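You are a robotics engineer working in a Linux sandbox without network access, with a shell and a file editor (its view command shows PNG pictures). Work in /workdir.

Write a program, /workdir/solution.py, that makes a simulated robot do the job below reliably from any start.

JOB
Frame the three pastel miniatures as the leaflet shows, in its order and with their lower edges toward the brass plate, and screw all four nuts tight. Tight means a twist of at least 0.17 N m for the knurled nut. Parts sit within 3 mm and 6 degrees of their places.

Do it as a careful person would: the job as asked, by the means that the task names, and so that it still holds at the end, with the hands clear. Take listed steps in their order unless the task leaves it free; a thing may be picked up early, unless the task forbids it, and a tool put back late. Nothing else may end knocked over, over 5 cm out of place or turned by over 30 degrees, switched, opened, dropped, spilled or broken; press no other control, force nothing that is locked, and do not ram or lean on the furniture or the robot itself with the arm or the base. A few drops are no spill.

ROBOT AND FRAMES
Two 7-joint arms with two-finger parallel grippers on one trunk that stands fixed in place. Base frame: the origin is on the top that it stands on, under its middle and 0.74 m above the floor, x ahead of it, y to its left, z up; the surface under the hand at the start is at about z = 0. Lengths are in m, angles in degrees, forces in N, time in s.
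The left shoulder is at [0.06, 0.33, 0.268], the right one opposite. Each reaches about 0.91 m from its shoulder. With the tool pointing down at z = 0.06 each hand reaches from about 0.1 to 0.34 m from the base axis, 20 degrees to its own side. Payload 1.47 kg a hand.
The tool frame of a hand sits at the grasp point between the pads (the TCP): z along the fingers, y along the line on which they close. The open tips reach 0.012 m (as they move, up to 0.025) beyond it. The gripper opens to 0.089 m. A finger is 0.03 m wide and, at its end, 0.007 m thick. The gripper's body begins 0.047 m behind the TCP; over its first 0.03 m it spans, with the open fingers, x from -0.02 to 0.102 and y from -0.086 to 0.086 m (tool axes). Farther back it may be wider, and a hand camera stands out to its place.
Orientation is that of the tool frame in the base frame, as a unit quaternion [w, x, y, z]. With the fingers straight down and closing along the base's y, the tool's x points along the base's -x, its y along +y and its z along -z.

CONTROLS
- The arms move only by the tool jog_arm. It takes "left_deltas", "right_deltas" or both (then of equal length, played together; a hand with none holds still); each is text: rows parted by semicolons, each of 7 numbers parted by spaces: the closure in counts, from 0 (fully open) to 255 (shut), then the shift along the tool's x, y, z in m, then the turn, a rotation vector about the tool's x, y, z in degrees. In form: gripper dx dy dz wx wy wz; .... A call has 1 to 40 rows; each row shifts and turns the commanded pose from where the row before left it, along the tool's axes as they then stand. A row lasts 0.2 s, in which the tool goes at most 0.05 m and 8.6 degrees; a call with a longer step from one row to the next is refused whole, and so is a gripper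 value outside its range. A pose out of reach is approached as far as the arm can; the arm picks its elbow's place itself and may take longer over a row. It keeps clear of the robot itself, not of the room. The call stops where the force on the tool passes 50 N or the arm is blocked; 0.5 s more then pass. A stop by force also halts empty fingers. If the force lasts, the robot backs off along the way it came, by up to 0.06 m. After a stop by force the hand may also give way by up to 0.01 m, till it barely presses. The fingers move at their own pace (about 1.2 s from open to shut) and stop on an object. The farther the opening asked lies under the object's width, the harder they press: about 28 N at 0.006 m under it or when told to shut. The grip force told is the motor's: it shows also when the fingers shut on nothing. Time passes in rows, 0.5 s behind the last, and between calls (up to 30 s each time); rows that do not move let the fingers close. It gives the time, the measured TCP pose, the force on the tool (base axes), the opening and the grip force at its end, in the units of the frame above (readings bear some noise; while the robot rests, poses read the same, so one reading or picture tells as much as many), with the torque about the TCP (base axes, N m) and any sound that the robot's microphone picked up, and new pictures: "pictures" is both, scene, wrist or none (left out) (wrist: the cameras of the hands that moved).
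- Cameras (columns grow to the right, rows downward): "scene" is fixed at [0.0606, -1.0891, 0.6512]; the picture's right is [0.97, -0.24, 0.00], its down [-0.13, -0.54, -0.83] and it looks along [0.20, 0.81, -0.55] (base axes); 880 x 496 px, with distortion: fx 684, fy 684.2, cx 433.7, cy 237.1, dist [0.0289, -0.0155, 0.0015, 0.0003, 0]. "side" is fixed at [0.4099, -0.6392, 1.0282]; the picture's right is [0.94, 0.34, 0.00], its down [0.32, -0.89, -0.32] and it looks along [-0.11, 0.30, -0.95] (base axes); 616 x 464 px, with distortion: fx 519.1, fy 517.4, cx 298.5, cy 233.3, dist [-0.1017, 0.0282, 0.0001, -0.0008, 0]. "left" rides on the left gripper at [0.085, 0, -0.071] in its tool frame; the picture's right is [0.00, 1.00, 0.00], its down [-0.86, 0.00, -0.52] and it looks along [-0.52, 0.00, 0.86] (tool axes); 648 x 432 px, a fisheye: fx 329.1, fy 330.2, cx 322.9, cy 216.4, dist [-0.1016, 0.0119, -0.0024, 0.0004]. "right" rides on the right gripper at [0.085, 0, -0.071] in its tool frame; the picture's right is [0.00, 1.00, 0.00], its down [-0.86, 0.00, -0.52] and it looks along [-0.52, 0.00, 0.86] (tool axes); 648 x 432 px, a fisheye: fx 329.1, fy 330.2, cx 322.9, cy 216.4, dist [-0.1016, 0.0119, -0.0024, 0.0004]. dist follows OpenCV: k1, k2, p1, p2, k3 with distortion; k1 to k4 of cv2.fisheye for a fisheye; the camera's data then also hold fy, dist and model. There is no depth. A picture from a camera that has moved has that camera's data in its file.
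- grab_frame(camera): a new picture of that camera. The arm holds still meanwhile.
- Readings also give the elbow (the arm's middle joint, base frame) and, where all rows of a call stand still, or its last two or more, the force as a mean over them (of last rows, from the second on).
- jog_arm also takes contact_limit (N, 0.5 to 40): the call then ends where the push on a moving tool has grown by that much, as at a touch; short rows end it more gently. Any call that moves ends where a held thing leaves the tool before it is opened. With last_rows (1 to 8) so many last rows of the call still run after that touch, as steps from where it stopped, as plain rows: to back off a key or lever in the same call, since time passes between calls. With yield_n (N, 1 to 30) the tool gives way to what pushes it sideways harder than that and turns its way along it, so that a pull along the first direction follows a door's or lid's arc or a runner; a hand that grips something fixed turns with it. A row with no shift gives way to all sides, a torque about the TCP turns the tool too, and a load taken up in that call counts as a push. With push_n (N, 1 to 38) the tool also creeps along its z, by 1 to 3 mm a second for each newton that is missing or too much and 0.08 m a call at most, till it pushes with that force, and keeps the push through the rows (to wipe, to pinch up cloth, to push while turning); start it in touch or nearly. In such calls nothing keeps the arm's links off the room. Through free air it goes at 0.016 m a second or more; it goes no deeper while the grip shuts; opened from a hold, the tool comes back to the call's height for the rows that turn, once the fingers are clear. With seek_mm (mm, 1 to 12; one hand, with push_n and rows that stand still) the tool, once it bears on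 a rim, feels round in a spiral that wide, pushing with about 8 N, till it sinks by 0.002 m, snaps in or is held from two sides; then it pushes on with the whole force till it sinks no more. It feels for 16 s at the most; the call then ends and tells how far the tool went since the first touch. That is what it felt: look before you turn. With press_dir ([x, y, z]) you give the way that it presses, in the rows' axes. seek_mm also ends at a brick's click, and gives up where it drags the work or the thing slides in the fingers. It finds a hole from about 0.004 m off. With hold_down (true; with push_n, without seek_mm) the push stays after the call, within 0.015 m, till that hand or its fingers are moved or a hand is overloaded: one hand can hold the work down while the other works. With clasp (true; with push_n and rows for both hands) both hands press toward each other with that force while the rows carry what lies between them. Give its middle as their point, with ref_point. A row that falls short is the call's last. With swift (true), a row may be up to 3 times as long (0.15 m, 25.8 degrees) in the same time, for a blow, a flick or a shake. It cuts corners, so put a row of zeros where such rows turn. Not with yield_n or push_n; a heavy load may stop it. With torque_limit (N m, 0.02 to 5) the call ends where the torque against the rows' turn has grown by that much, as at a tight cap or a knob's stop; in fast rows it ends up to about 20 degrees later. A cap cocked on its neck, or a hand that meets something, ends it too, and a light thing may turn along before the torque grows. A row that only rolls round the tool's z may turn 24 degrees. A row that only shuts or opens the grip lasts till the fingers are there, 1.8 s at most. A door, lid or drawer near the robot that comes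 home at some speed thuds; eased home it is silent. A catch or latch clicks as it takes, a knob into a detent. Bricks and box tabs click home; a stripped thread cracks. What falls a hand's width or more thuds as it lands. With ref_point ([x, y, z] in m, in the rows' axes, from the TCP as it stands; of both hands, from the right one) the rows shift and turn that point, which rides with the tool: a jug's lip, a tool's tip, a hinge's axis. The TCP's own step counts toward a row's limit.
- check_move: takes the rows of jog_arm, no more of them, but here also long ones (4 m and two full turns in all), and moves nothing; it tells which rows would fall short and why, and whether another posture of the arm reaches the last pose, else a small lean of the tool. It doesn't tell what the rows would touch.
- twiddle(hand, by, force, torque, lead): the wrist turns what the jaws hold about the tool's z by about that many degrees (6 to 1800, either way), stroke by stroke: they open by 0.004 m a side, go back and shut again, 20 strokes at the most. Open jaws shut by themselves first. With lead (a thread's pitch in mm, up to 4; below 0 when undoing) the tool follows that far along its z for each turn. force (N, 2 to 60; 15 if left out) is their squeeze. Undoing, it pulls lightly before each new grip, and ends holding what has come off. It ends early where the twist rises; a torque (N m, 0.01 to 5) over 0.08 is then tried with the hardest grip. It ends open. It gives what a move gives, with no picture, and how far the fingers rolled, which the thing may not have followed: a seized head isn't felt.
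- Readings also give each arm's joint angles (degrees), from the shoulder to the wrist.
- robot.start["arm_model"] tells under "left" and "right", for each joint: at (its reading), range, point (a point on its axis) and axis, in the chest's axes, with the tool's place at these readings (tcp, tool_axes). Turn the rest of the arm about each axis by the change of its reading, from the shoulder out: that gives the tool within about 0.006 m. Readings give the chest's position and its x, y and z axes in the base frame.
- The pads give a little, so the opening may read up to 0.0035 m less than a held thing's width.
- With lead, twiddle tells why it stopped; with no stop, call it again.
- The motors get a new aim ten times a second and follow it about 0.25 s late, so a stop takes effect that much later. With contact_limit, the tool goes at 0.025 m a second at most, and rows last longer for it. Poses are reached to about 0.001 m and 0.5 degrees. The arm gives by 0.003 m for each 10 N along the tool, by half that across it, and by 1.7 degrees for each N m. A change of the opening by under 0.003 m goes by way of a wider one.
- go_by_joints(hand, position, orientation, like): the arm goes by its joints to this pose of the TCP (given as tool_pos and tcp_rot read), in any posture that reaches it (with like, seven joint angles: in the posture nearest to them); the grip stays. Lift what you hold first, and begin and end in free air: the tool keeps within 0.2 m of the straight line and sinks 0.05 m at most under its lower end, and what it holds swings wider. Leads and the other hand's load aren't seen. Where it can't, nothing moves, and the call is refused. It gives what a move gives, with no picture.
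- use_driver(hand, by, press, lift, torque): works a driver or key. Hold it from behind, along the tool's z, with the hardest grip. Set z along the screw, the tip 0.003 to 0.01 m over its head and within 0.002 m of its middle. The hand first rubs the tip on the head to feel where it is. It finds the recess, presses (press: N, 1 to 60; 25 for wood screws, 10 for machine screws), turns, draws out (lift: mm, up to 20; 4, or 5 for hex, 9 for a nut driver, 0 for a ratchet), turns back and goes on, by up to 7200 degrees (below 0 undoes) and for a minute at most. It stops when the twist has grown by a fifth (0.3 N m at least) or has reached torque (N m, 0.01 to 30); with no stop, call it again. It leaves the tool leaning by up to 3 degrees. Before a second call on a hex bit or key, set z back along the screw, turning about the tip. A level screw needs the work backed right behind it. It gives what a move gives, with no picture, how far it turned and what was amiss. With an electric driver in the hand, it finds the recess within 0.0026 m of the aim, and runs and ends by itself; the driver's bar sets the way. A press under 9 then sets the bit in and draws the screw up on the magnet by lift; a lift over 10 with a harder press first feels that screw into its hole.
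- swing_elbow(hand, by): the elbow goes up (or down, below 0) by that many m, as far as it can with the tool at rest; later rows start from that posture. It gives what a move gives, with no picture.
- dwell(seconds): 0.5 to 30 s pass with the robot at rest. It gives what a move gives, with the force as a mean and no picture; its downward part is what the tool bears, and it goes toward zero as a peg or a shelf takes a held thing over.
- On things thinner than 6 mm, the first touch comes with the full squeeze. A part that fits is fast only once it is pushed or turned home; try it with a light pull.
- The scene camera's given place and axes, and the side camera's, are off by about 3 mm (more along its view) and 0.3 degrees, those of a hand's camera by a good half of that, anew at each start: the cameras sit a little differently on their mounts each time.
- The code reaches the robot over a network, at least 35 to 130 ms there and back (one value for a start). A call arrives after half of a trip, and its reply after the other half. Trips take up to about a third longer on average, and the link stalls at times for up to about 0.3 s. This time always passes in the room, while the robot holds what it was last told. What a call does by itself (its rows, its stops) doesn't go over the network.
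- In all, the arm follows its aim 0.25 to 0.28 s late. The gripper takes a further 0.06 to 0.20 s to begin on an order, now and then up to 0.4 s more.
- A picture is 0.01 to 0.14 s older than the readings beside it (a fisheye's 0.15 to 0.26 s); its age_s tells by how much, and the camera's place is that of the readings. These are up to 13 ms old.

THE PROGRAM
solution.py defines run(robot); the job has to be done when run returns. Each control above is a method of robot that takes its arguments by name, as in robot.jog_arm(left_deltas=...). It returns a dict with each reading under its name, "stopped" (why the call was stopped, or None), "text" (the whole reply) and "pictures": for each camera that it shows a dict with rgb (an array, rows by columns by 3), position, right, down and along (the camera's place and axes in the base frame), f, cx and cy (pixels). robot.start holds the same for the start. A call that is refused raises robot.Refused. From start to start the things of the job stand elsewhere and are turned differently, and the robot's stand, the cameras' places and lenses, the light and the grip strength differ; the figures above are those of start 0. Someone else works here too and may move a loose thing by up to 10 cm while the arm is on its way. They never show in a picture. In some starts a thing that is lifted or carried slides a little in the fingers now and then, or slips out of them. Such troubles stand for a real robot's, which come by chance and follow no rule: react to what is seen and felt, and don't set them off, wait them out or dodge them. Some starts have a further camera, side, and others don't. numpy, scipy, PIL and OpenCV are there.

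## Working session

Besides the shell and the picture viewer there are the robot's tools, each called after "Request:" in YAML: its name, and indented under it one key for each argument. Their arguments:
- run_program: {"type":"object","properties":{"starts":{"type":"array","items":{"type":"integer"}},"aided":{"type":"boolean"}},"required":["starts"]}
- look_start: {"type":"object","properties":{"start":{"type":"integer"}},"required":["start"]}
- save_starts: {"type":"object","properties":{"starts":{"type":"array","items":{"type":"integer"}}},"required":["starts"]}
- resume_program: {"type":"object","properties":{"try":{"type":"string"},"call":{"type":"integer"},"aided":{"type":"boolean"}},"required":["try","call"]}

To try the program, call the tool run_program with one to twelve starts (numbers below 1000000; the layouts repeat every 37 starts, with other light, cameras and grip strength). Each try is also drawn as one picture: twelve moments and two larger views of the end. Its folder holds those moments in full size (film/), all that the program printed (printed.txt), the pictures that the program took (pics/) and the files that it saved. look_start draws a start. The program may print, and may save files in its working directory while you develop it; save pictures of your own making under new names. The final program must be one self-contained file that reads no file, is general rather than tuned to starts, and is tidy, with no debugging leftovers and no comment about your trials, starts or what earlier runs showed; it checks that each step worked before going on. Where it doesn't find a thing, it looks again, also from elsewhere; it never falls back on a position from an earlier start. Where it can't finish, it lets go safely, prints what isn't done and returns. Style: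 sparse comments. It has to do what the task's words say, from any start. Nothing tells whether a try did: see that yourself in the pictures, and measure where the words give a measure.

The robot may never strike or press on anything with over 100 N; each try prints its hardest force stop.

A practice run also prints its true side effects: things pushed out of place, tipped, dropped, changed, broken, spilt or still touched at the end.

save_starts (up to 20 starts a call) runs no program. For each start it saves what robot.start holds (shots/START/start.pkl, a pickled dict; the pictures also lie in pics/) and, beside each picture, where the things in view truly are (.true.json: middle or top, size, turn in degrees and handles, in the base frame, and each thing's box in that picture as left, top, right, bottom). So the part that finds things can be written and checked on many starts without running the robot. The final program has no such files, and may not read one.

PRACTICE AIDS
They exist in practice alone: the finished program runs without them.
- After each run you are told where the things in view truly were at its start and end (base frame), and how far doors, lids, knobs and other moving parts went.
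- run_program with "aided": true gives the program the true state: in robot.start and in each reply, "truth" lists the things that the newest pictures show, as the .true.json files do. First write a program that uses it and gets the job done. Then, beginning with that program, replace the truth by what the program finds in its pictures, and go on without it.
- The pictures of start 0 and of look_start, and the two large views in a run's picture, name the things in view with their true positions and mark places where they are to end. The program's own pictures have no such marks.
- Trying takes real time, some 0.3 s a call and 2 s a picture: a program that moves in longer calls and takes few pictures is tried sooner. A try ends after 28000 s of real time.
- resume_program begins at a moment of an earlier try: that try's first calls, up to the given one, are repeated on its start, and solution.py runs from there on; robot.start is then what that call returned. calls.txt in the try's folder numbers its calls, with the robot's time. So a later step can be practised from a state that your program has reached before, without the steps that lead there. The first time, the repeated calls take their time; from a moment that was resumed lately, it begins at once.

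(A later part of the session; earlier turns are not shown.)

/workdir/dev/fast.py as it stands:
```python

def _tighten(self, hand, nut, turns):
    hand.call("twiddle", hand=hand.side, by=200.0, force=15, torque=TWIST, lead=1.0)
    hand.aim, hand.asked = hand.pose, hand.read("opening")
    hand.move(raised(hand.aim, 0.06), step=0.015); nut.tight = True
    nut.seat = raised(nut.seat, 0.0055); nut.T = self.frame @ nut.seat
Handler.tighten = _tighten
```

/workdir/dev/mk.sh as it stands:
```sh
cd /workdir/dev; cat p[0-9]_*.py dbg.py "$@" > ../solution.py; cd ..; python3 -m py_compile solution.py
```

```bash
cd /workdir && cat dev/p8_handle.py
```

```text
# ---------------------------------------------------------------- picking up and putting down

class Grip:
    """A way to hold a part: the tool's pose in the part's frame and the width between the pads.

    A part that lies the wrong way up is let go with a lean, from which it settles by itself."""

    def __init__(self, kind, yaw, pitch, slide, height, corner, endwise=False):
        w, l, t = SIZE[kind]
        lengthwise = kind == "miniature" and yaw % 180 == 0
        self.width, self.pitch = l if lengthwise else w, pitch
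        R = downward(yaw) @ rot(Y, pitch)
        tips = rot(Z, yaw) @ X * slide * (w if lengthwise else l) + (height - t) * Z
        tips += corner * np.sign(R[2, 0]) * R[:, 0] + (0.005 if 60 < abs(pitch) <= 90 else 0) * R[:, 2]
        self.width = t if endwise else self.width
        self.T = pose(tips - reach(self.width) * R[:, 2], R @ rot(Z, 90 * endwise))
        self.cost = abs(pitch) / 15 + 6 * abs(slide) + 120 * height + 20 * corner + 0.8 * lengthwise + 5 * endwise
        if kind == "edgewise bar":
            self.lean = turned_about([w / 2, 0, -t], Y, 48)
        elif abs(pitch) > 90 or endwise:
            self.lean = raised(turned_about(-t / 2 * Z, R[:, 1], -np.sign(pitch) * 90), (w - t) / 2)
        else:
            self.lean = turned_about(-t / 2 * Z, R[:, 1], -np.sign(pitch) * np.clip(abs(pitch) - 45, 0, 35))


def all_grips(kind):
    yaws = {"miniature": (90, 270, 0, 180), "nut": range(0, 360, 15)}.get(kind, (90, 270))
    slides = (0,) if kind == "nut" else (0, 0.15, -0.15, 0.3, -0.3)
    ways = [way for way in itertools.product(yaws, range(-45, 46, 15), slides, (0.004, 0.0065), (0, 0.01))
            if way[1] or not way[4]]
    if kind == "nut":
        ways += itertools.product(yaws, (60, -60, 75, -75, 90, -90), slides, (0.007, 0.011), (0,))
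        ways += itertools.product(yaws, (135, -135), slides, (0.0105, 0.0085), (-0.01,))
        ways += itertools.product(yaws, (90, -90), slides, (0.008,), (0,), (True,))
    if kind == "edgewise bar":
        ways = itertools.product(yaws, (0, 15, -15), slides, (0.0115,), (0,))
    return sorted((Grip(kind, *way) for way in ways), key=lambda grip: grip.cost)


GRIPS = {kind: all_grips(kind) for kind in OUTLINES}


def backed(T, distance):
    return T @ pose([0, 0, -distance])


def loaded_shape(kind, width, hold):
    return np.vstack([hand_balls(width), placed(hold, part_balls(kind))])


class Pick:
    """A hand's way in to a grasp and out again, with its joint angles at the end."""

    def __init__(self, hand, grip, opening, hover, grasp, exits, last):
        self.hand, self.grip, self.opening, self.last = hand, grip, opening, last
        self.hover, self.grasp, self.exits = hover, grasp, exits


class Handler(Scout):
    CARRY, DROP = 0.08, 0.011

    def approach(self, part, hand, grip, space, margin=0.0012):
        """How the hand can come in for this grip and get the part out again, if there is room."""
        grasp = part.squared @ grip.T
        if space.tool_room(grasp, hand_balls(grip.width)) < margin:
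            return None
        if any(distance < 0.006 and angle < 20 for distance, angle in (gap(grasp, T) for T in self.failed)):
            return None
        for opening in np.minimum(grip.width + np.array([0.022, 0.013, 0.008]), OPEN):
            shape = hand_balls(opening)
            if all(space.tool_room(backed(grasp, back), shape) > margin for back in (0, 0.012, 0.025, 0.05)):
                break
        else:
            return None
        overhangs, shut = self.fixtures() + self.part_boxes(part), hand_balls(grip.width)
        for aside in [*np.outer((0, 0.012, -0.012, 0.022, -0.022), self.board[:3, 0]), grasp[:3, 2] * [-0.07, -0.07, 0]]:
            out = pose(aside + 0.005 * Z)
            if all(min(space.tool_room(raised(out, up) @ grasp, shut),
                       room_to_boxes(placed(raised(out, up), part.balls()), overhangs)) > margin
                   for up in (0.004, 0.012, 0.02, 0.03, 0.045)):
                hover = shifted(backed(grasp, 0.05), aside + 0.03 * Z)
                top = raised(out @ grasp, self.CARRY + SIZE[part.kind][2] - part.T[2, 3])
                q = space.posture([hover, grasp, top], shape)
                if q is not None:
                    exits = [raised(grasp, 0.005), out @ grasp, top] if aside.any() else [top]
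                    return Pick(hand, grip, opening, hover, grasp, exits, space.follow(q, [grasp, top])[-1])
                if space.tool_room(hover, shape) > 0.012:
                    break
        return None

    def delivery(self, part, hold, width, goals, space, q, drop=0.0):
        """The first goal, raised by drop at most, at which a hand that holds the part so has room to let go."""
        laden = loaded_shape(part.kind, width, hold)
        shape = loaded_shape(part.kind, width + 0.005, hold) if drop else hand_balls(width + 0.005)
        for goal in goals:
            for height in np.arange(0, drop + 1e-4, 0.0015):
                T = raised(goal, height) @ inv(hold)
                if space.tool_room(T, shape) > 0.0005:
                    if space.carry(q, space.chain.forward(q)[0], [self.above(part, goal) @ inv(hold), T], laden):
                        return raised(goal, height)
                    break
        return None

    def above(self, part, goal):
        return raised(goal, self.CARRY + SIZE[part.kind][2] - goal[2, 3])

    def free_spots(self, part, hand):
        """Flat, open places within easy reach of this hand and of the one that works at the frame."""
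        w, l, t = SIZE[part.kind]
        radius = np.hypot(w, l) / 2
        boxes = self.fixtures()[2:] + self.frame_boxes() + self.part_boxes(part)
        points = sheet(self.board @ pose([0.1, -0.16, 0]), 0.42, 0.22, 0.02).reshape(-1, 3)
        off = self.off_board(points).max(1)
        points[:, 2] = np.where(off < 0, BOARD_TOP, 0) + t
        spans = [np.linalg.norm((points - h.chain.shoulder)[:, :2], axis=1) for h in (self.main, hand)]
        good = (np.abs(off) > radius + 0.006) & (spans[0] > 0.27) & (spans[0] < 0.66) & (spans[1] > 0.25)
        spots = []
        for point, span in zip(points[good], np.abs(np.array(spans) - 0.44).max(0)[good]):
            ball = np.array([[*point, radius]])
            room = min(room_to_boxes(ball, boxes), room_to_balls(ball, MAST) - 0.06)
            if room > 0.008:
                spots.append((span - 4 * min(room, 0.035), point))
        return [pose(point, rot(Z, yaw)) for _, point in sorted(spots, key=lambda s: s[0])[:40:4]
                for yaw in range(0, 360, 45)]

    def picks(self, part):
        """Ways to pick the part up, with whether it can go straight to a seat or must be laid down first."""
        main, spaces = self.main, {hand: self.space(hand, part, alone=True) for hand in self.hands}
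        if part.kind in ("miniature", "bar") or (part.kind == "nut" and tilt_of(part.T) < 5):
            seats = self.seats(part)
            for grip in GRIPS[part.kind]:
                if grip.cost > 3 or (part.kind == "nut" and grip.pitch):
                    continue
                pick = self.approach(part, main, grip, spaces[main])
                if pick and self.delivery(part, inv(grip.T), grip.width, seats, spaces[main], pick.last) is not None:
                    yield pick, True
        spots = {hand: self.free_spots(part, hand) for hand in self.hands}
        for grip, hand in itertools.product(GRIPS[part.kind], self.by_reach(part.T[:3, 3])):
            pick = self.approach(part, hand, grip, spaces[hand])
            if pick and self.delivery(part, inv(grip.T), grip.width, [T @ grip.lean for T in spots[hand]],
                                      spaces[hand], pick.last, self.DROP) is not None:
                yield pick, False

    def seats(self, part):
        """Where the part may go, as the frame now lies; turned copies where its symmetry allows."""
        t = SIZE[part.kind][2]
        if part.kind == "miniature":
            places = [pose([WINDOW_X[ORDER.index(part.name)], WINDOW_Y, t - WINDOW_DEPTH])]
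        elif part.kind == "bar":
            places = [pose([x, 0, t], rot(Z, yaw)) for x in (STUDS[0, 0], STUDS[1, 0]) for yaw in (0, 180)]
        else:
            places = [pose([*stud, t + STUD_TOP - MAT_TOP], rot(Z, yaw)) for stud in STUDS for yaw in range(0, 360, 45)]
        taken = [p.seat[:2, 3] for p in self.seated() if p.kind == part.kind]
        return [self.frame @ T for T in places if all(np.linalg.norm(T[:2, 3] - at) > 0.02 for at in taken)]

    def reach_for(self, part):
        """Brings a hand over the part; tells how it will take it, and whether it can then go straight to a seat."""
        for _ in range(2):
            for pick, direct in itertools.islice(self.picks(part), 12):
                self.park(self.other(pick.hand))
                pick.hand.open(pick.opening)
                if self.go(pick.hand, pick.hover, pick.grasp, pick.exits[-1]):
                    return pick, direct
            self.look_again(part)
        self.drag(part)
        raise Trouble(f"no hand could get at the {part.name}")

    def look_again(self, part):
        views = self.look_round(part.middle)
        if part not in self.parts:
            raise Trouble(f"the {part.name} is not where it was seen")
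        return views

    def drag(self, part):
        """Draws a hemmed-in part out into the open, with the shut fingers on top of it."""
        boxes, balls = self.fixtures()[2:] + self.frame_boxes() + self.part_boxes(part), part.balls()

        def room(way):
            return sum(min(room_to_boxes(placed(pose(share * way), balls), boxes), 0.02) for share in (0.2, 0.5, 1))

        ways = sorted((0.03 * rot(Z, yaw) @ X for yaw in range(0, 360, 20)), key=room, reverse=True)
        top = np.r_[part.middle[:2], heights(part.middle[None], [part.box()])]
        for hand, way, yaw in itertools.product(self.by_reach(top), ways[:2], range(0, 360, 30)):
            T, space = pose(top + reach(0.002) * Z, downward(yaw)), self.space(hand, part, alone=True)
            poses = raised(T, 0.04), T, shifted(T, way)
            if min(space.tool_room(at, hand_balls(0.002)) for at in poses) > 0:
                self.park(self.other(hand))
                hand.open(0.002)
                if self.go(hand, *poses):
                    hand.move(raised(T, 0.014))
                    if hand.feel(raised(T, -0.005), 3):
                        hand.rub(shifted(hand.aim, way), 3)
                    return hand.move(raised(hand.aim, 0.05), step=0.015)

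    def sidestep(self, hand):
        space, shape = self.space(hand), hand.shape()
        for side in (0.05, -0.05, 0.025, -0.025):
            T = raised(hand.aim @ pose([0, side, 0]), 0.01)
            q = hand.chain.solve(T, hand.joints)
            if q is not None and space.arm_room(q, shape, 0.012) > 0:
                return hand.move(T, step=0.04)

    def take(self, part):
        """Picks the part up; gives the hand, and whether it can go straight to a seat."""
        earlier = self.look_again(part) if part.kind == "nut" and tilt_of(part.T) > 5 else []
        pick, direct = self.reach_for(part)
        hand, grip, planned = pick.hand, pick.grip, part.T
        views = [self.look(hand)]
        self.sidestep(hand)
        views.append(self.look(hand))
        self.locate(part, views, earlier)
        self.notice(views, part.middle, 0.13, but=part)
        pick, expected = self.approach(part, hand, grip, self.space(hand, part), 0.0), part.T
        if not pick or gap(planned, expected)[1] > 25:
            self.failed.append(part.squared @ grip.T)
            raise Trouble(f"the {part.name} needs another grip")
        hand.open(pick.opening)
        hand.move(pick.hover, backed(pick.grasp, 0.05), backed(pick.grasp, 0.028), step=0.03)
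        views.append(self.look(hand))
        self.locate(part, views[-1:], views[:-1] + earlier)
        if np.linalg.norm(part.middle - middle_of(part.kind, expected)) > 0.003 or gap(expected, part.T)[1] > 10:
            raise Trouble(f"the {part.name} is not where it was seen")
        if part.kind == "miniature":
            part.face = max((grain(view, part.T) for view in views), key=lambda face: np.abs(face).sum())
        grasp = part.squared @ grip.T
        self.failed.append(grasp)
        hand.move(backed(grasp, 0.026))
        if hand.feel(grasp, 4) > 0.002:
            raise Trouble(f"the fingers met something on their way to the {part.name}")
        hand.open(grip.width - 0.01, rows=3)
        if not hand.holds or abs(hand.read("opening") - grip.width + 0.001) > 0.003:
            raise Trouble(f"the fingers did not close on the {part.name}")
        self.failed.pop()
        hand.load, hand.hold, hand.grip, part.T = part, inv(hand.aim) @ part.squared, grip, None
        hand.move(raised(hand.aim, 0.004), *pick.exits, step=0.012)
        return hand, direct

    @staticmethod
    def gauge(hand, view):
        """Measures how the part lies between the pads, where it may have slid and turned."""
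        part, hold = hand.load, hand.hold
        if part.kind == "miniature":
            motions = np.array([[0, 0, 0.004, 0, 0, 0], [0, 0, 0, *0.1 * hold[1, :3]]])
            T, support = match_face(view, view.tool @ hold, part.face, motions)
        else:
            pivot = pose(middle_of(part.kind, hold))
            outline, start = outline_at(inv(pivot) @ hold, OUTLINES[part.kind]), view.tool @ pivot
            doubt = [0.004, 0.0005, 0.002, 0.5, 5, 0.5]
            T, support = fit([view], start, outline, other_colour, doubt, (4, 3))
            slides = itertools.product((0, 0.006, -0.006, 0.012, -0.012), (0, 0.005), (0, 0.2, -0.2))
            for x, z, pitch in sorted(slides, key=lambda slide: np.abs(slide) @ [1, 1, 0.03]):
                if support < 0.8:
                    slid = fit([view], start @ twist([x, 0, z, 0, pitch, 0]), outline, other_colour, doubt, (12, 6, 3))
                    T, support = slid if slid[1] > support + 0.04 else (T, support)
            T = T @ inv(pivot) @ hold
        if support < 0.6:
            raise Trouble(f"the {part.name} cannot be made out in the fingers")
        hand.hold = inv(view.tool) @ T

    def let_go(self, hand, by):
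        part, T = hand.load, hand.pose @ hand.hold
        hand.open(hand.read("opening") + by, rows=2)
        part.T = T
        hand.move(backed(hand.aim, 0.02), raised(backed(hand.aim, 0.03), 0.055), step=0.02)

    def lay_down(self, hand):
        part, grip = hand.load, hand.grip
        spots = [T @ grip.lean for T in self.free_spots(part, hand)]
        goal = self.delivery(part, hand.hold, grip.width, spots, self.space(hand), hand.joints, self.DROP)
        if goal is None:
            raise Trouble(f"there is no place to lay the {part.name} down")
        self.carry(hand, self.above(part, goal) @ inv(hand.hold), goal @ inv(hand.hold))
        self.gauge(hand, self.look(hand))
        T = goal @ inv(hand.hold)
        hand.move(raised(T, 0.012), step=0.025)
        hand.feel(raised(T, -0.002), 3)
        self.let_go(hand, 0.006 if part.kind == "edgewise bar" else 0.012)

    def line_up(self, hand, entry):
        """Brings the held part to just above where it enters its seat; gives the seat in the frame's axes."""
        part = hand.load
        goal = self.delivery(part, hand.hold, hand.grip.width, self.seats(part), self.space(hand), hand.joints)
        if goal is None:
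            raise Trouble(f"the {part.name} cannot reach its seat")
        seat = inv(self.frame) @ goal
        self.carry(hand, self.above(part, goal) @ inv(hand.hold), goal @ inv(hand.hold))
        for height in (0.012, 0.004):
            view = self.look(hand)
            self.gauge(hand, view)
            self.check_frame([view])
            hand.move(raised(self.frame @ seat, entry + height) @ inv(hand.hold), step=0.015)
        return seat

    def insert(self, hand):
        part = hand.load
        entry = WINDOW_DEPTH if part.kind == "miniature" else STUD_TOP - MAT_TOP
        for _ in range(3):
            seat = self.line_up(hand, entry)
            goal = self.frame @ seat @ inv(hand.hold)
            hand.feel(raised(goal, -0.003), 6)
            hand.press(6, 18 if hand.pose[2, 3] - goal[2, 3] > 0.006 else 6)
            if hand.pose[2, 3] - goal[2, 3] < 0.0018:
                break
            hand.move(self.above(part, self.frame @ seat) @ inv(hand.hold), step=0.01)
        else:
            raise Trouble(f"the {part.name} does not go into its seat")
        hand.move(raised(hand.aim, 0.0005))
        self.let_go(hand, 0.007 if part.kind == "miniature" else 0.005)
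        part.seat, part.T = seat, self.frame @ seat
        self.check_seats(hand)

    def sits(self, part, view):
        if part.kind == "miniature":
            T, support = match_face(view, part.T, part.face, np.array([[0, 0, 0, 0, 0, 0.05]]))
        else:
            hiders = self.part_boxes(part) + self.frame_boxes()
            T, support = fit([view], part.T, OUTLINES["bar"], other_colour, [0.002, 0.002, 0, 0, 0, 2], (5, 3), hiders)
        rim = rectangle(0, 0, *np.array(SIZE[part.kind][:2]) / 2)[:, 0]
        return support > 0.6 and np.abs(apply(inv(part.T) @ T, rim) - rim).max() < 0.0025

    def check_seats(self, hand):
        """Looks the frame over; a part that shows in its seat in none of the pictures counts as loose again."""
        doubted = self.seated()
        for distance in (0.2, 0.17, 0.19, 0.15):
            target = np.mean([p.middle for p in doubted], 0) if distance == 0.2 else doubted[0].middle
            view = self.look_at(hand, target, distance)
            if view:
                self.check_frame([view])
                doubted = [part for part in doubted if not self.sits(part, view)]
                if not doubted:
                    return
        for part in doubted:
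            part.seat = None
        raise Trouble(f"the {doubted[0].name} does not lie in its seat")

    def screw_on(self, hand):
        nut = hand.load
        for _ in range(3):
            seat = self.line_up(hand, 0)
            goal, free = self.frame @ seat @ inv(hand.hold), hand.strain()
            hand.feel(raised(goal, -0.006), 5)
            hand.press(5, 6)
            if hand.pose[2, 3] < goal[2, 3] - 0.001:
                break
            # A nut that the thread has caught holds the hand back.
            hand.move(raised(hand.aim, 0.004))
            if hand.strain()[2] < free[2] - 0.9:
                hand.move(raised(hand.aim, -0.004))
                break
            hand.move(self.above(nut, self.frame @ seat) @ inv(hand.hold), step=0.01)
        else:
            raise Trouble("the nut does not go onto its stud")
        middle = middle_of("nut", hand.pose @ hand.hold)
        hand.open(SIZE["nut"][0] + 0.009, rows=3)
        self.start_nut(nut, seat)
        top = nut.T[2, 3] + THREAD_TURNS * THREAD_PITCH
        hand.move(self.over_nut(middle, top, heading(hand.aim[:3, 0])), step=0.003)
        self.tighten(hand, nut, THREAD_TURNS)

    def start_nut(self, nut, stud):
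        nut.seat = pose([*stud[:2, 3], SIZE["bar"][2] + SIZE["pane"][2] + SIZE["nut"][2]])
        nut.T = self.frame @ nut.seat

    @staticmethod
    def over_nut(middle, top, yaw):
        return pose([*middle[:2], top - SIZE["nut"][2] + 0.004 + reach(SIZE["nut"][0])], downward(yaw))

    def tighten(self, hand, nut, turns):
        """Turns the nut under the hand till the twist rises, then feels whether it is down on the pane."""
        rolled, stopped = 0, ""
        while not stopped and rolled < 360 * (turns + 2):
            reply = hand.call("twiddle", hand=hand.side, by=float(np.clip(360 * turns - rolled + 120, 240, 900)),
                              force=15, torque=TWIST, lead=1000 * THREAD_PITCH)
            rolled, stopped = rolled + max(reply["fingers rolled"], 30), reply["stopped"] or ""
            hand.aim, hand.asked = hand.pose, hand.read("opening")
        hand.move(raised(hand.aim, 0.04), step=0.015)
        height = self.touch(hand, nut.seat[:3, 3], 3)
        nut.tight = "rose to the torque" in stopped and abs(height) < 0.002
        if not nut.tight:
            raise Trouble(f"the nut is {1000 * height:.0f} mm high after {rolled / 360:.1f} turns ({stopped})")

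    def retighten(self, nut):
        """Goes on with a nut that was started on its stud, if it is still there."""
        hand = self.main
        self.park(self.other(hand))
        self.check_frame(list(filter(None, [self.look_at(hand, self.frame[:3, 3], 0.2)])))
        height = self.touch(hand, nut.seat[:3, 3], 3)
        if height < -0.003:
            self.parts.remove(nut)
            raise Trouble("the nut is not on its stud")
        hand.open(SIZE["nut"][0] + 0.012)
        for turn in (0, 90, -90, 180):
            T = self.over_nut(nut.middle, nut.T[2, 3] + height, heading(hand.aim[:3, 0]) + turn)
            if self.go(hand, raised(T, 0.04), T):
                hand.move(raised(T, 0.018))
                if not hand.feel(T, 4):
                    return self.tighten(hand, nut, height / THREAD_PITCH)
                break
        raise Trouble("the fingers do not get round the nut")

    def touch(self, hand, point, force):
        """How far above this point on the frame the shut fingers first meet something."""
        point = apply(self.frame, point)
        hand.open(0.002)
        for turn in (0, 90, -90, 180):
            T = pose(point + reach(0.002) * Z, downward(heading(hand.aim[:3, 0]) + turn))
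            if self.go(hand, raised(T, 0.04), T):
                hand.move(raised(T, 0.018))
                hand.feel(raised(T, -0.004), force)
                height = hand.pose[2, 3] - T[2, 3]
                hand.move(raised(T, 0.05), step=0.015)
                return height
        raise Trouble("the hand cannot get over the frame")
```

```bash
cd /workdir && cat dev/p9_job.py; cat dev/sum.sh dev/lg.sh
```

```text
# ---------------------------------------------------------------- the pane

class EdgeGrip:
    """Holds the pane by its near edge, one finger under it, skewed so that the wrist keeps clear of the robot.

    The lower finger's deeper side crosses that edge at x, with its tip in by depth."""
    WIDE, SHUT = 0.056, SIZE["pane"][2]

    def __init__(self, skew, side, x, depth):
        self.skew, self.side, self.x, self.depth = skew, side, x, depth
        ahead = rot(Z, -skew) @ Y
        self.R = from_axes(np.cross(-side * Z, ahead), -side * Z, ahead)
        self.T = self.tool(np.eye(4), 0, self.SHUT, depth)

    @classmethod
    def planned(cls, skew, shift):
        side, slant = np.sign(skew), np.radians(skew)
        return cls(skew, side, shift - side * 0.015 / np.cos(slant), 0.021 + 0.015 * abs(np.tan(slant)))

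    def as_held(self, hold):
        tool = inv(hold)
        tip = apply(tool, [-0.015, 0, reach(self.SHUT)])
        depth = (tip[1] + SIZE["pane"][1] / 2) / tool[1, 2]
        return EdgeGrip(90 - heading(tool[:3, 2]), self.side, tip[0] - depth * tool[0, 2], depth)

    def tool(self, pane, dip, opening, depth):
        edge = pose([self.x, -SIZE["pane"][1] / 2, -self.SHUT], rot(np.cross(Z, self.R[:, 2]), dip) @ self.R)
        return pane @ edge @ pose([0.015, -self.side * opening / 2, depth - reach(opening)])

    def path(self, pane, hinge, keys):
        """Tool poses and openings through keys of the pane's tilt, the fingers' dip, opening and depth."""
        keys = np.array(keys, float)
        steps = [np.linspace(a, b, 2 + int(np.max(np.abs(b - a) / [1.5, 2, 0.004, 0.002])))[1:]
                 for a, b in zip(keys, keys[1:])]
        return [(self.tool(tipped(pane, hinge, tilt), dip, opening, depth), opening)
                for tilt, dip, opening, depth in np.vstack([keys[:1], *steps])]

    def lift(self, pane):
        return self.path(pane, 0.035, [(0, 26, self.WIDE, self.depth), (5, 17, self.WIDE, self.depth),
                                       (15, 0, self.WIDE, self.depth), (15, 0, 0.012, self.depth)])

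    def taking(self, pane):
        outside, lift = self.tool(pane, 26, self.WIDE, -0.012), self.lift(pane)
        return [raised(outside, 0.04), outside, lift[0][0], lift[-1][0], raised(lift[-1][0], 0.08)]

    def putting(self, seat):
        down = self.lowering(seat)
        return [over_studs(seat, 0.06) @ self.T, down[0][0], down[-1][0], backed(down[-1][0], 0.04)]

    def lowering(self, seat):
        return self.path(seat, 0.058, [(TILT, 0, self.SHUT, self.depth), (TILT, 6, 0.016, self.depth),
                                       (TILT - 0.5, 14, 0.036, self.depth - 0.004), (8, 20, 0.052, 0.016),
                                       (0, 27, 0.052, 0.009)])


TILT = 12
PANE_SEAT = pose([0, 0, SIZE["bar"][2] + SIZE["pane"][2]])


def tipped(pane, hinge, tilt):
    """The pane with its near edge raised about a line on its underside."""
    return pane @ turned_about([0, hinge, -SIZE["pane"][2]], X, -tilt)


def over_studs(seat, height):
    """The tipped pane with its far holes straight over their studs."""
    T, hole = tipped(seat, 0.058, TILT), [0, STUDS[1, 1], -SIZE["pane"][2] / 2]
    return shifted(T, (apply(seat, hole) - apply(T, hole)) * [1, 1, 0] + height * Z)


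class Framer(Handler):
    pane_home = None

    def pane_plan(self):
        """The hand and grip with the most room to take the pane to the studs, and the pane as it faces them."""
        plans, pane, seat = [], self.pane, self.frame @ PANE_SEAT
        for shift in (0, 0.012, -0.012, 0.025, -0.025):
            for hand, turn, skew in itertools.product(self.hands, (0, 180), (10, 20, 28, 35, -10, -20, -28, -35)):
                grip, space = EdgeGrip.planned(skew, shift), self.space(hand, pane, alone=True)
                T, wide = pane.T @ pose(R=rot(Z, turn)), hand_balls(grip.WIDE)
                take, put = grip.taking(T), grip.putting(seat)
                if min(space.tool_room(at, wide) for at in take[1:3]) < 0.002:
                    continue
                first = space.posture(take, wide)
                found = first is not None and space.carry(space.follow(first, take)[-1], take[-1], put,
                                                          loaded_shape("pane", grip.SHUT, inv(grip.T)))
                if found:
                    room = min(space.ease(first, take), space.ease(found[1], put), 0.025)
                    plans.append((room - 0.0005 * len(found[0]) - abs(skew) / 9000, hand, grip, T))
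            if plans and max(plan[0] for plan in plans) > 0.008:
                break
        if not plans:
            raise Trouble("no hand can take the pane to the frame")
        return max(plans, key=lambda plan: plan[0])[1:]

    def take_pane(self):
        pane, views = self.pane, []
        for point in apply(pane.T, [[0, 0, 0], [0.08, 0, 0], [-0.08, 0, 0]]):
            hand = self.by_reach(point)[0]
            self.park(self.other(hand))
            views += filter(None, [self.look_at(hand, point, 0.2)])
        self.notice(views, pane.middle, 0.22)
        if not self.find_pane(views) and not self.find_pane(self.look_round(pane.middle)):
            raise Trouble("the pane is not to be seen")
        hand, grip, pane.T = self.pane_plan()
        self.pane_home = pane.T
        self.park(self.other(hand))
        hand.open(grip.WIDE)
        _, outside, under, *_ = poses = grip.taking(pane.T)
        if not self.go(hand, *poses):
            raise Trouble("the hand has no way to the pane")
        hand.move(raised(outside, -0.003))
        if hand.feel(raised(under, -0.003), 4) > 0.002:
            raise Trouble("the finger met something on its way under the pane")
        hand.follow(grip.lift(pane.T))
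        hand.open(0, rows=3)
        if not hand.holds:
            raise Trouble("the fingers did not close on the pane")
        hand.load, hand.hold, hand.grip, pane.T = pane, inv(grip.T) @ pose([0, 0.008, 0]), grip, None
        hand.move(poses[-1], step=0.012)
        return hand

    def fit_pane(self, views, guess, doubt):
        """Finds the pane by those of its edges that do not show against the frame."""
        solid = np.vstack([rectangle(0, 0, 0.1312, 0.0612, z)[:, 0] for z in (-0.015, 0)]
                          + [rectangle(0, 0, 0.129, 0.059, SIZE["bar"][2])[:, 0]])
        views, best = [view.without(apply(self.frame, solid)) for view in views], (guess, 0.0)
        for off in sorted(itertools.product((0, 1, -1), (0, 1, -1, 2, -2), (0, 1, -1)), key=np.linalg.norm):
            start = guess @ pose([0.006 * off[0], 0.006 * off[1], 0], rot(Z, 3 * off[2]))
            best = max(best, fit(views, start, pane_outline, veiled_inside, doubt, (12, 6, 3), faint=0.04),
                       key=lambda found: found[1])
            if best[1] > 0.7:
                break
        return best

    def watch_pane(self, hand):
        """The other hand measures the held pane and the frame in the same pictures, from over each far corner.

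        Tells whether it finds the pane where it was thought to be."""
        T, watcher, views = hand.pose @ hand.hold, self.other(hand), []
        for side in sorted((1, -1), key=lambda side: np.linalg.norm(apply(T, side * X) - watcher.aim[:3, 3])):
            corner = apply(T, [[0.13 * side, 0.06, 0], [0.13 * side, 0.02, 0], [0.09 * side, 0.06, 0]])
            tries = (self.look_from(watcher, apply(self.frame, [x * side, 0.015, 0.18]), corner)
                     for x in (0.085, 0.04, 0, -0.04))
            views += itertools.islice(filter(None, tries), 1)
        self.check_frame(views)
        T, support = self.fit_pane(views, T, [0.01, 0.01, 0.002, 1.5, 1, 5])
        if support < 0.5:
            raise Trouble("the pane cannot be made out in the fingers")
        before, hand.hold = hand.hold, inv(hand.pose) @ T
        return gap(before, hand.hold)[0] < 0.003

    def hook_pane(self, hand, seat):
        """Lets the far holes down on their studs; tells whether both went on."""
        hand.move(over_studs(seat, 0.015) @ inv(hand.hold))
        free = hand.strain()
        for _ in range(4):
            short = hand.feel(over_studs(seat, 0.001) @ inv(hand.hold), 4)
            push = hand.strain() - free
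            if push[2] > 2.5 or abs(push[3:] @ seat[:3, 1]) > 0.22:
                return False
            if short < 0.001:
                return True
        return False

    def lay_pane(self, hand):
        pane, grip = hand.load, hand.grip
        self.carry(hand, *grip.putting(self.frame @ PANE_SEAT))
        hand.move(over_studs(self.frame @ PANE_SEAT, 0.028) @ inv(hand.hold), step=0.015)
        self.watch_pane(hand)
        for aside in (0, 0, -0.001, 0.001, -0.002, 0.002):
            for height in (0.017, 0.021, 0.025):
                hand.move(over_studs(self.frame @ PANE_SEAT, height) @ inv(hand.hold), step=0.015)
                if self.watch_pane(hand):
                    break
            self.park(self.other(hand))
            seat = self.frame @ PANE_SEAT @ pose([0, aside, 0])
            if self.hook_pane(hand, seat):
                break
        else:
            raise Trouble("the pane does not go onto the studs")
        down = grip.as_held(hand.hold).lowering(seat)
        hand.load = None
        hand.follow(down)
        pane.T = seat
        self.withdraw(hand)
        self.park(self.other(self.main))
        if abs(self.touch(self.main, PANE_SEAT[:3, 3], 5)) > 0.0025:
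            raise Trouble("the pane does not lie on the bars")
        pane.seat = PANE_SEAT

    def put_pane_back(self, hand):
        grip = hand.grip.as_held(hand.hold)
        _, outside, _, lifted, top = grip.taking(self.pane_home)
        self.carry(hand, top, lifted)
        hand.move(lifted, step=0.012)
        hand.load, self.pane.T = None, self.pane_home
        hand.follow(grip.lift(self.pane_home)[::-1] + [(raised(outside, -0.003), grip.WIDE)])

    def withdraw(self, hand):
        """Backs the empty hand out from between the parts, and up."""
        if hand.holds:
            hand.open(hand.read("opening") + 0.012, rows=2)
        if hand.pose[2, 3] < 0.1:
            with contextlib.suppress(Trouble):
                hand.move(backed(hand.aim, 0.024), step=0.01)
            hand.move(raised(hand.aim, 0.045), step=0.015)

    def empty_hands(self):
        for hand in self.hands:
            with contextlib.suppress(Trouble):
                if hand.load is self.pane:
                    hand.move(raised(hand.aim, max(0.001, 0.1 - hand.aim[2, 3])), step=0.012)
                    self.park(self.other(hand))
                    self.put_pane_back(hand)
                elif hand.load:
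                    hand.move(self.above(hand.load, hand.aim @ hand.hold) @ inv(hand.hold), step=0.012)
                    self.lay_down(hand)
            with contextlib.suppress(Trouble):
                self.withdraw(hand)

    def mount(self, part):
        if part is self.pane:
            return self.lay_pane(self.take_pane())
        for seat in self.seats(part) if part.kind == "nut" and tilt_of(part.T) < 15 else ():
            if part.seat is None and np.linalg.norm((part.middle - seat[:3, 3])[:2]) < 0.003:
                self.start_nut(part, inv(self.frame) @ seat)
        if part.seat is not None:
            return self.retighten(part)
        hand, direct = self.take(part)
        if not direct:
            self.lay_down(hand)
            self.recover(part)
        elif part.kind == "nut":
            self.screw_on(hand)
        else:
            self.insert(hand)

    def recover(self, part):
        """Frees the hands, forgets the part and looks for it afresh."""
        self.empty_hands()
        if part in self.loose():
            self.parts.remove(part)
            with contextlib.suppress(Trouble):
                self.look_round(part.middle)

    def undone(self):
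        """The names of the parts that are not yet in place, in the leaflet's order."""
        done = collections.Counter(p.name for p in self.seated() if p.kind != "nut" or p.tight)
        return [name for name, count in NEEDED.items() for _ in range(count - done[name])]

    def assemble(self):
        tries = collections.Counter()
        while self.undone():
            name, left = self.undone()[0], len(self.undone())
            tries[left] += 1
            if tries[left] > 10:
                raise Trouble(f"the {name} could not be put in")
            started = [p for p in self.seated() if p.kind == "nut" and not p.tight]
            part = self.pane if name == "pane" else started[0] if started else self.find(name)
            try:
                self.mount(part)
            except Trouble as trouble:
                print(f"Trying again: {trouble}.")
                self.recover(part)


def run(robot):
    framer = Framer(robot)
    try:
        framer.survey()
        framer.assemble()
    except Trouble as trouble:
        print(f"Stopped: {trouble}. Not done: {', '.join(framer.undone())}.")
        framer.empty_hands()
    for hand in framer.hands if framer.board is not None else ():
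        with contextlib.suppress(Trouble):
            framer.park(hand)
# sum.sh RUNGLOB [extra pattern]: the story of each run
for d in /workdir/runs/$1; do echo "== $(basename $d) $(grep '^CHECKPOINT' $d/log.txt | awk '$3=="mounted"{printf "%s%s ", substr($4,1,1),$2}') $(grep '^END' $d/log.txt)"; grep -E "^(TROUBLE|CRASH|PRINT Stop|HOOKED False|CHECKPOINT [0-9]+ (trouble|recover)|  gauged [a-z]+ SLID|${2:-zzz})" $d/log.txt | sed 's/CHECKPOINT/  @/; s/TROUBLE in/T/; s/  */ /g' | cut -c1-${W:-150} | head -${N:-14}; done
# lg.sh run pattern before after
grep -m${5:-1} -B$3 -A$4 -- "$2" /workdir/runs/$1/log.txt | sed -E "s/\{\"(left|right) joints allow[^}]*\}//; s/ +/ /g; s/<run<<module>|<run//; s/np.float64//g; s/([0-9]\.[0-9]{4})[0-9]+/\1/g" | cut -c1-${W:-200}
```

```bash
cd /workdir && sh dev/mk.sh trace.py fast.py drops.py && wc -l solution.py && cat dev/dbg.py | head -120
```

```text
2364 solution.py


# ================================================================ development harness (not in the final file)
import pickle as _pk, time as _time, sys as _sys, traceback as _tb, builtins as _b
np.set_printoptions(precision=4, suppress=True, linewidth=220)
_log = open('log.txt', 'w'); _LOG = []; _TRUTH = {}; _T0 = _time.time(); _BENCH = []
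def say(*a):
    _log.write(' '.join(str(x) for x in a) + '\n'); _log.flush()
def print(*a):
    say('PRINT', *a); _b.print(*a)
def _where(n=4):
    return '<'.join(f.name for f in _tb.extract_stack()[::-1][2:2+n] if not f.name.startswith('_'))
_N = [0]
class _Counted:
    def __init__(s, robot): s.r, s.Refused, s.start = robot, robot.Refused, dict(robot.start)
    def __getattr__(s, n):
        def f(**kw):
            r = getattr(s.r, n)(**kw); _N[0] += 1; return r
        return f
def checkpoint(tag, **extra):
    b = _BENCH[0]
    st = dict(bench={k: v for k, v in vars(b).items() if k not in ('robot', 'left', 'right', 'hands')}, n=_N[0], extra=extra, readings={k:v for k,v in b.left.readings.items() if k not in ('pictures','text')}, arm_model=b.robot.start['arm_model'],
              hands=[{k: v for k, v in vars(h).items() if k not in ('robot', 'readings', 'chain', 'load', 'waits')} for h in b.hands],
              loads=[b.parts.index(h.load) if h.load else None for h in b.hands])
    st['bench']['parts'] = [vars(p) for p in b.parts]; st['bench'].pop('pane')
    for d in st['hands']: g = d['grip']; d['grip'] = g and (type(g).__name__, vars(g))
    _pk.dump(st, open('state_%d.pkl' % _N[0], 'wb')); say('CHECKPOINT', _N[0], tag)
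def restore(robot, cls, path):
    st = _pk.load(open('/workdir/runs/' + path, 'rb')); robot.start = dict(robot.start); robot.start['arm_model'] = st['arm_model']
    b = cls(robot); _N[0] = st['n']; vars(b).update(st['bench']); b.parts = []
    for d in st['bench']['parts']:
        b.parts.append(Part(d['kind'], d['name'])); vars(b.parts[-1]).update(d)
    for h, d, l in zip(b.hands, st['hands'], st['loads']):
        vars(h).update(d); h.load = None if l is None else b.parts[l]
        if h.grip: g = object.__new__(globals()[h.grip[0]]); vars(g).update(h.grip[1]); h.grip = g
    b.pane = [p for p in b.parts if p.kind == 'pane'][0]
    return b, st['extra']
_call0 = Hand.call
def _call(self, control, **kw):
    try:
        r = _call0(self, control, **kw)
    except Trouble as e:
        say('   !!', self.side[0], control, str(e)[:200], _where(), 'o', self.read('opening'), self.pose[:3, 3], 't%.1f' % self.readings['time'], (self.readings.get('stopped') or '')[:100], kw.get(self.side + '_deltas', '').count(';') + 1); raise
    if control != 'dwell':
        extra = {k: v for k, v in r.items() if not k.startswith(('left_', 'right_', 'chest', 'text', 'time', 'truth', 'pictures', 'stopped', 'left joints', 'right joints'))}
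        st = r['stopped'] or ''
        say('   ', self.side[0], control[:3], '#%d %.0fs' % (_N[0], r['time']), self.pose[:3, 3], 'o%.4f' % self.read('opening'), 'F', self.read('ft_force'),
            np.round(np.degrees(self.joints)).astype(int) if control[:2] == 'go' else '', 'TOUCH' if 'changed by as much' in st else st[:150], extra or '', _where())
    return r
Hand.call = _call
_look0 = Hand.look
def _look(self):
    got = {}
    robot = self.robot
    class Tap:
        Refused = robot.Refused
        def __getattr__(s, n): return getattr(robot, n)
        def grab_frame(s, **kw):
            got['r'] = robot.grab_frame(**kw); return got['r']
    self.robot = Tap()
    try: v = _look0(self)
    finally: self.robot = robot
    p = dict(got['r']['pictures'][self.side]); p['rgb'] = cv2.imencode('.png', np.ascontiguousarray(p['rgb']))[1]
    tr = got['r'].get('truth'); tr = tr.get('things') if isinstance(tr, dict) else tr
    if tr: _TRUTH['now'] = tr
    b = _BENCH[0] if _BENCH else None
    v.n = len(_LOG)
    rec = dict(n=len(_LOG), tag=_where(6), side=self.side, T=self.pose, mount=self.mount, opening=self.read('opening'), pic=p, truth=tr, time=self.readings['time'],
               load=self.load and self.load.name, hold=self.hold, frame=b and b.frame, grey=b and b.grey, board=b and b.board,
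               parts=b and [(q.kind, q.name, q.T, q.seat is not None) for q in b.parts],
               robot=b and np.vstack([MAST, b.other(self).balls(True), self.balls()[:26]]))
    _LOG.append(rec['n'])
    with open('log.pkl', 'ab') as f: _pk.dump(rec, f)
    say('    view', rec['n'], self.side[0], rec['tag'])
    return v
Hand.look = _look
_init0 = Bench.__init__
def _init(self, robot):
    _init0(self, _Counted(robot)); _BENCH[:] = [self]
Bench.__init__ = _init
def err(A,B):
    D=inv(B)@A; return np.r_[D[:3,3]*1000,np.degrees(rotvec(D[:3,:3]))].round(2)
def tell(*words):
    say('   TRUTH',[(t['name'][:7],t['centre'],t['yaw'],t['tilt']) for t in _TRUTH.get('now',[]) if any(w in t['name'] for w in words)])
```

Request:
run_program:
  starts: [20,0,24,12,27,3]
  aided: true

```text
start 20: the program ran to its end; ended at 397 s after 188 calls; force stops 0; side effects: none; picture: runs/029_start20/film.png
truly, at the start (base frame, m): sunset miniature middle [0.214, -0.391, 0.013], turned -2.0 degrees; birch miniature middle [0.289, -0.284, 0.016], turned -50.0 degrees; moonlight miniature middle [0.275, -0.078, 0.016], turned 153.0 degrees; spacer bar middle [0.143, -0.582, 0.007], turned -167.0 degrees; spacer bar middle [0.393, -0.56, 0.017], turned 162.0 degrees; acrylic pane middle [0.373, 0.025, 0.04], turned 0.0 degrees; knurled nut middle [0.464, -0.555, 0.018], turned -54.0 degrees; knurled nut middle [0.212, -0.583, 0.012], turned 41.0 degrees; knurled nut middle [0.483, -0.506, 0.018], turned -151.0 degrees; knurled nut middle [0.236, -0.513, 0.018], turned -70.0 degrees; frame back middle [0.428, -0.25, 0.03], turned -90.0 degrees; leaflet middle [0.643, -0.242, 0.133], turned -89.0 degrees; framing work board middle [0.373, -0.25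, 0.019], turned -90.0 degrees
truly, at the end (base frame, m): sunset miniature middle [0.078, -0.764, 0.006], turned -1.0 degrees; birch miniature middle [0.289, -0.284, 0.016], turned -50.0 degrees; moonlight miniature middle [0.275, -0.078, 0.016], turned 153.0 degrees; spacer bar middle [0.143, -0.582, 0.007], turned -167.0 degrees; spacer bar middle [0.393, -0.56, 0.017], turned 162.0 degrees; acrylic pane middle [0.373, 0.025, 0.04], turned 0.0 degrees; knurled nut middle [0.464, -0.555, 0.018], turned -54.0 degrees; knurled nut middle [0.212, -0.583, 0.012], turned 41.0 degrees; knurled nut middle [0.483, -0.506, 0.018], turned -151.0 degrees; knurled nut middle [0.236, -0.513, 0.018], turned -70.0 degrees
Trying again: the sunset slipped out of the fingers.
Stopped: no loose sunset is to be seen. Not done: sunset, birch, moonlight, bar, bar, pane, nut, nut, nut, nut.

start 0: the program ran to its end; ended at 562 s after 429 calls; force stops 0; side effects: none; picture: runs/029_start0/film.png
truly, at the start (base frame, m): sunset miniature middle [0.184, -0.234, 0.011], turned -121.0 degrees; birch miniature middle [0.252, -0.145, 0.016], turned -100.0 degrees; moonlight miniature middle [0.288, -0.25, 0.016], turned -90.0 degrees; spacer bar middle [0.444, -0.559, 0.017], turned -103.0 degrees; spacer bar middle [0.265, -0.446, 0.017], turned 31.0 degrees; acrylic pane middle [0.373, 0.025, 0.04], turned 0.0 degrees; knurled nut middle [0.441, -0.408, 0.018], turned -7.0 degrees; knurled nut middle [0.208, -0.348, 0.008], turned 40.0 degrees; knurled nut middle [0.192, -0.539, 0.008], turned -121.0 degrees; knurled nut middle [0.296, -0.593, 0.018], turned -168.0 degrees; frame back middle [0.428, -0.25, 0.03], turned -90.0 degrees; leaflet middle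 [0.643, -0.252, 0.133], turned -92.0 degrees; framing work board middle [0.373, -0.25, 0.019], turned -90.0 degrees
truly, at the end (base frame, m): sunset miniature middle [0.433, -0.178, 0.028], turned -90.0 degrees; birch miniature middle [0.432, -0.249, 0.028], turned -90.0 degrees; moonlight miniature middle [0.433, -0.321, 0.028], turned -90.0 degrees; spacer bar middle [0.43, -0.368, 0.032], turned 90.0 degrees; spacer bar middle [0.429, -0.131, 0.032], turned -90.0 degrees; acrylic pane middle [0.396, -0.243, 0.051], turned -90.0 degrees; knurled nut middle [0.441, -0.408, 0.018], turned -7.0 degrees; knurled nut middle [0.208, -0.348, 0.008], turned 40.0 degrees; knurled nut middle [0.192, -0.539, 0.008], turned -121.0 degrees; knurled nut middle [0.296, -0.593, 0.018], turned -168.0 degrees; framing work board middle [0.373, -0.25, 0.019], turned -90.0 degrees; frame back middle [0.429, -0.249, 0.03], turned -90.0 degrees; leaflet middle [0.643, -0.252, 0.133], turned -92.0 degrees
Trying again: the birch slipped out of the fingers.
Trying again: the moonlight slipped out of the fingers.
Trying again: the bar slipped out of the fingers.
Trying again: the bar is not where it was seen.
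Trying again: the right hand has no place to wait.
CRASH , 0, 0], [-0.08, 0, 0]]):
                 ~~~~~^^^^^^^^^^^^^^^^^^^^^^^^^^^^^^^^^^^^^^^^^^^^^^^^^^
  File "solution.py", line 65, in apply
    return np.asarray(points, float) @ T[:3, :3].T + T[:3, 3]
                                       ~^^^^^^^^
TypeError: 'NoneType' object is not subscriptable

start 24: the program ran to its end; ended at 975 s after 599 calls; force stops 0; side effects: none; picture: runs/029_start24/film.png
truly, at the start (base frame, m): sunset miniature middle [0.308, 0.043, 0.016], turned -136.0 degrees; birch miniature middle [0.162, 0.153, 0.006], turned -31.0 degrees; moonlight miniature middle [0.149, 0.007, 0.006], turned 11.0 degrees; spacer bar middle [0.391, -0.224, 0.017], turned -156.0 degrees; spacer bar middle [0.287, -0.221, 0.017], turned 163.0 degrees; acrylic pane middle [0.373, 0.425, 0.04], turned 0.0 degrees; knurled nut middle [0.275, 0.128, 0.018], turned -2.0 degrees; knurled nut middle [0.197, -0.129, 0.008], turned 29.0 degrees; knurled nut middle [0.317, 0.222, 0.018], turned 167.0 degrees; knurled nut middle [0.339, -0.083, 0.018], turned -93.0 degrees; frame back middle [0.428, 0.15, 0.03], turned -90.0 degrees; framing work board middle [0.373, 0.15, 0.019], turned -90.0 degrees; leaflet middle [0.644, 0.128, 0.133], turned -90.0 degrees
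truly, at the end (base frame, m): sunset miniature middle [0.43, 0.223, 0.028], turned -90.0 degrees; birch miniature middle [0.431, 0.151, 0.028], turned -90.0 degrees; moonlight miniature middle [0.431, 0.08, 0.028], turned -90.0 degrees; spacer bar middle [0.426, 0.27, 0.032], turned 90.0 degrees; spacer bar middle [0.427, 0.032, 0.032], turned 90.0 degrees; acrylic pane middle [0.427, 0.15, 0.04], turned 90.0 degrees; knurled nut middle [0.472, 0.032, 0.055], turned 156.0 degrees; knurled nut middle [0.472, 0.27, 0.055], turned -172.0 degrees; knurled nut middle [0.382, 0.27, 0.055], turned -32.0 degrees; knurled nut middle [0.382, 0.032, 0.055], turned 62.0 degrees
Trying again: the sunset slipped out of the fingers.
Trying again: the moonlight slipped out of the fingers.
Trying again: the bar slipped out of the fingers.
Trying again: the bar slipped out of the fingers.
Trying again: the nut slipped out of the fingers.
Trying again: the nut slipped out of the fingers.
Trying again: the fingers met something on their way to the nut.

start 12: the program ran to its end; ended at 1547 s after 930 calls; force stops 0; side effects: frame nut0 on the floor; picture: runs/029_start12/film.png
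truly, at the start (base frame, m): sunset miniature middle [0.439, -0.442, 0.011], turned -150.0 degrees; birch miniature middle [0.322, -0.264, 0.016], turned -62.0 degrees; moonlight miniature middle [0.535, -0.37, 0.016], turned -126.0 degrees; spacer bar middle [0.81, -0.484, 0.017], turned 42.0 degrees; spacer bar middle [0.488, -0.552, 0.007], turned 9.0 degrees; acrylic pane middle [0.317, -0.072, 0.04], turned 45.0 degrees; knurled nut middle [0.805, -0.337, 0.013], turned -35.0 degrees; knurled nut middle [0.755, -0.488, 0.018], turned 80.0 degrees; knurled nut middle [0.619, -0.501, 0.018], turned -9.0 degrees; knurled nut middle [0.646, -0.596, 0.018], turned 140.0 degrees; leaflet middle [0.698, -0.079, 0.133], turned -45.0 degrees; framing work board middle [0.511, -0.267, 0.019], turned -45.0 degrees; frame back middle [0.55, -0.228, 0.03], turned -45.0 degrees
truly, at the end (base frame, m): sunset miniature middle [0.501, -0.176, 0.028], turned -45.0 degrees; birch miniature middle [0.552, -0.227, 0.028], turned -45.0 degrees; moonlight miniature middle [0.602, -0.278, 0.028], turned -45.0 degrees; spacer bar middle [0.632, -0.314, 0.032], turned -45.0 degrees; spacer bar middle [0.465, -0.145, 0.032], turned -45.0 degrees; acrylic pane middle [0.548, -0.229, 0.04], turned -45.0 degrees; knurled nut middle [-1.171, 0.605, -0.732], turned -108.0 degrees; knurled nut middle [0.601, -0.346, 0.055], turned -39.0 degrees; knurled nut middle [0.433, -0.177, 0.055], turned 151.0 degrees; knurled nut middle [0.665, -0.283, 0.055], turned -59.0 degrees
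Trying again: the bar slipped out of the fingers.
Trying again: the bar slipped out of the fingers.
Trying again: the nut is not where it was seen.
Trying again: the nut is not where it was seen.
Trying again: the nut slipped out of the fingers.
Trying again: the nut slipped out of the fingers.
Trying again: the nut slipped out of the fingers.
Trying again: the nut slipped out of the fingers.
Stopped: no loose nut is to be seen. Not done: nut.

start 27: the program ran to its end; ended at 1733 s after 806 calls; force stops 0; side effects: none; picture: runs/029_start27/film.png
truly, at the start (base frame, m): sunset miniature middle [0.609, -0.583, 0.015], turned -114.0 degrees; birch miniature middle [0.391, -0.267, 0.016], turned -45.0 degrees; moonlight miniature middle [0.413, -0.549, 0.006], turned 49.0 degrees; spacer bar middle [0.745, -0.523, 0.017], turned 46.0 degrees; spacer bar middle [0.59, -0.43, 0.017], turned 78.0 degrees; acrylic pane middle [0.317, -0.072, 0.04], turned 45.0 degrees; knurled nut middle [0.747, -0.344, 0.018], turned -125.0 degrees; knurled nut middle [0.431, -0.416, 0.012], turned -146.0 degrees; knurled nut middle [0.309, -0.3, 0.012], turned -46.0 degrees; knurled nut middle [0.459, -0.476, 0.008], turned 64.0 degrees; leaflet middle [0.688, -0.064, 0.133], turned -46.0 degrees; frame back middle [0.55, -0.228, 0.03], turned -45.0 degrees; framing work board middle [0.511, -0.267, 0.019], turned -45.0 degrees
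truly, at the end (base frame, m): sunset miniature middle [0.504, -0.175, 0.028], turned -45.0 degrees; birch miniature middle [0.554, -0.226, 0.028], turned -45.0 degrees; moonlight miniature middle [0.605, -0.277, 0.028], turned -45.0 degrees; spacer bar middle [0.407, -0.595, 0.007], turned -180.0 degrees; spacer bar middle [0.475, -0.156, 0.034], turned 83.0 degrees; acrylic pane middle [0.317, -0.072, 0.04], turned 45.0 degrees; knurled nut middle [0.747, -0.344, 0.018], turned -125.0 degrees; knurled nut middle [0.431, -0.416, 0.012], turned -147.0 degrees; knurled nut middle [0.309, -0.3, 0.012], turned -46.0 degrees; knurled nut middle [0.459, -0.476, 0.008], turned 64.0 degrees
Trying again: the bar slipped out of the fingers.
Trying again: the bar is not where it was seen.
Trying again: the fingers did not close on the bar.
Trying again: the fingers did not close on the bar.
Trying again: the fingers did not close on the bar.
Trying again: the bar needs another grip.
Trying again: the bar slipped out of the fingers.
Trying again: the bar does not go into its seat.
Trying again: the bar needs another grip.
Stopped: the bar could not be put in. Not done: bar, bar, pane, nut, nut, nut, nut.

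start 3: the program ran to its end; ended at 1056 s after 598 calls; force stops 0; side effects: none; picture: runs/029_start3/film.png
truly, at the start (base frame, m): sunset miniature middle [0.216, 0.034, 0.014], turned -102.0 degrees; birch miniature middle [0.341, 0.519, 0.016], turned -175.0 degrees; moonlight miniature middle [0.126, -0.072, 0.006], turned 61.0 degrees; spacer bar middle [0.434, -0.196, 0.017], turned 54.0 degrees; spacer bar middle [0.34, -0.202, 0.017], turned 6.0 degrees; acrylic pane middle [0.373, 0.425, 0.04], turned 0.0 degrees; knurled nut middle [0.177, 0.171, 0.008], turned -69.0 degrees; knurled nut middle [0.257, -0.132, 0.018], turned 16.0 degrees; knurled nut middle [0.311, 0.225, 0.018], turned -121.0 degrees; knurled nut middle [0.224, -0.221, 0.018], turned -117.0 degrees; frame back middle [0.428, 0.15, 0.03], turned -90.0 degrees; framing work board middle [0.373, 0.15, 0.019], turned -90.0 degrees; leaflet middle [0.652, 0.131, 0.133], turned -90.0 degrees
truly, at the end (base frame, m): sunset miniature middle [0.431, 0.222, 0.028], turned -90.0 degrees; birch miniature middle [0.431, 0.15, 0.028], turned -90.0 degrees; moonlight miniature middle [0.431, 0.079, 0.028], turned -90.0 degrees; spacer bar middle [0.426, 0.032, 0.032], turned -90.0 degrees; spacer bar middle [0.426, 0.269, 0.032], turned 90.0 degrees; acrylic pane middle [0.426, 0.15, 0.04], turned 90.0 degrees; knurled nut middle [0.382, 0.031, 0.055], turned 91.0 degrees; knurled nut middle [0.472, 0.031, 0.055], turned 168.0 degrees; knurled nut middle [0.382, 0.269, 0.055], turned 37.0 degrees; knurled nut middle [0.472, 0.269, 0.055], turned 37.0 degrees
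Trying again: the birch slipped out of the fingers.
Trying again: the bar slipped out of the fingers.
Trying again: the bar slipped out of the fingers.
Trying again: the nut slipped out of the fingers.
Trying again: the nut slipped out of the fingers.
Trying again: the nut slipped out of the fingers.
Trying again: the nut slipped out of the fingers.
```

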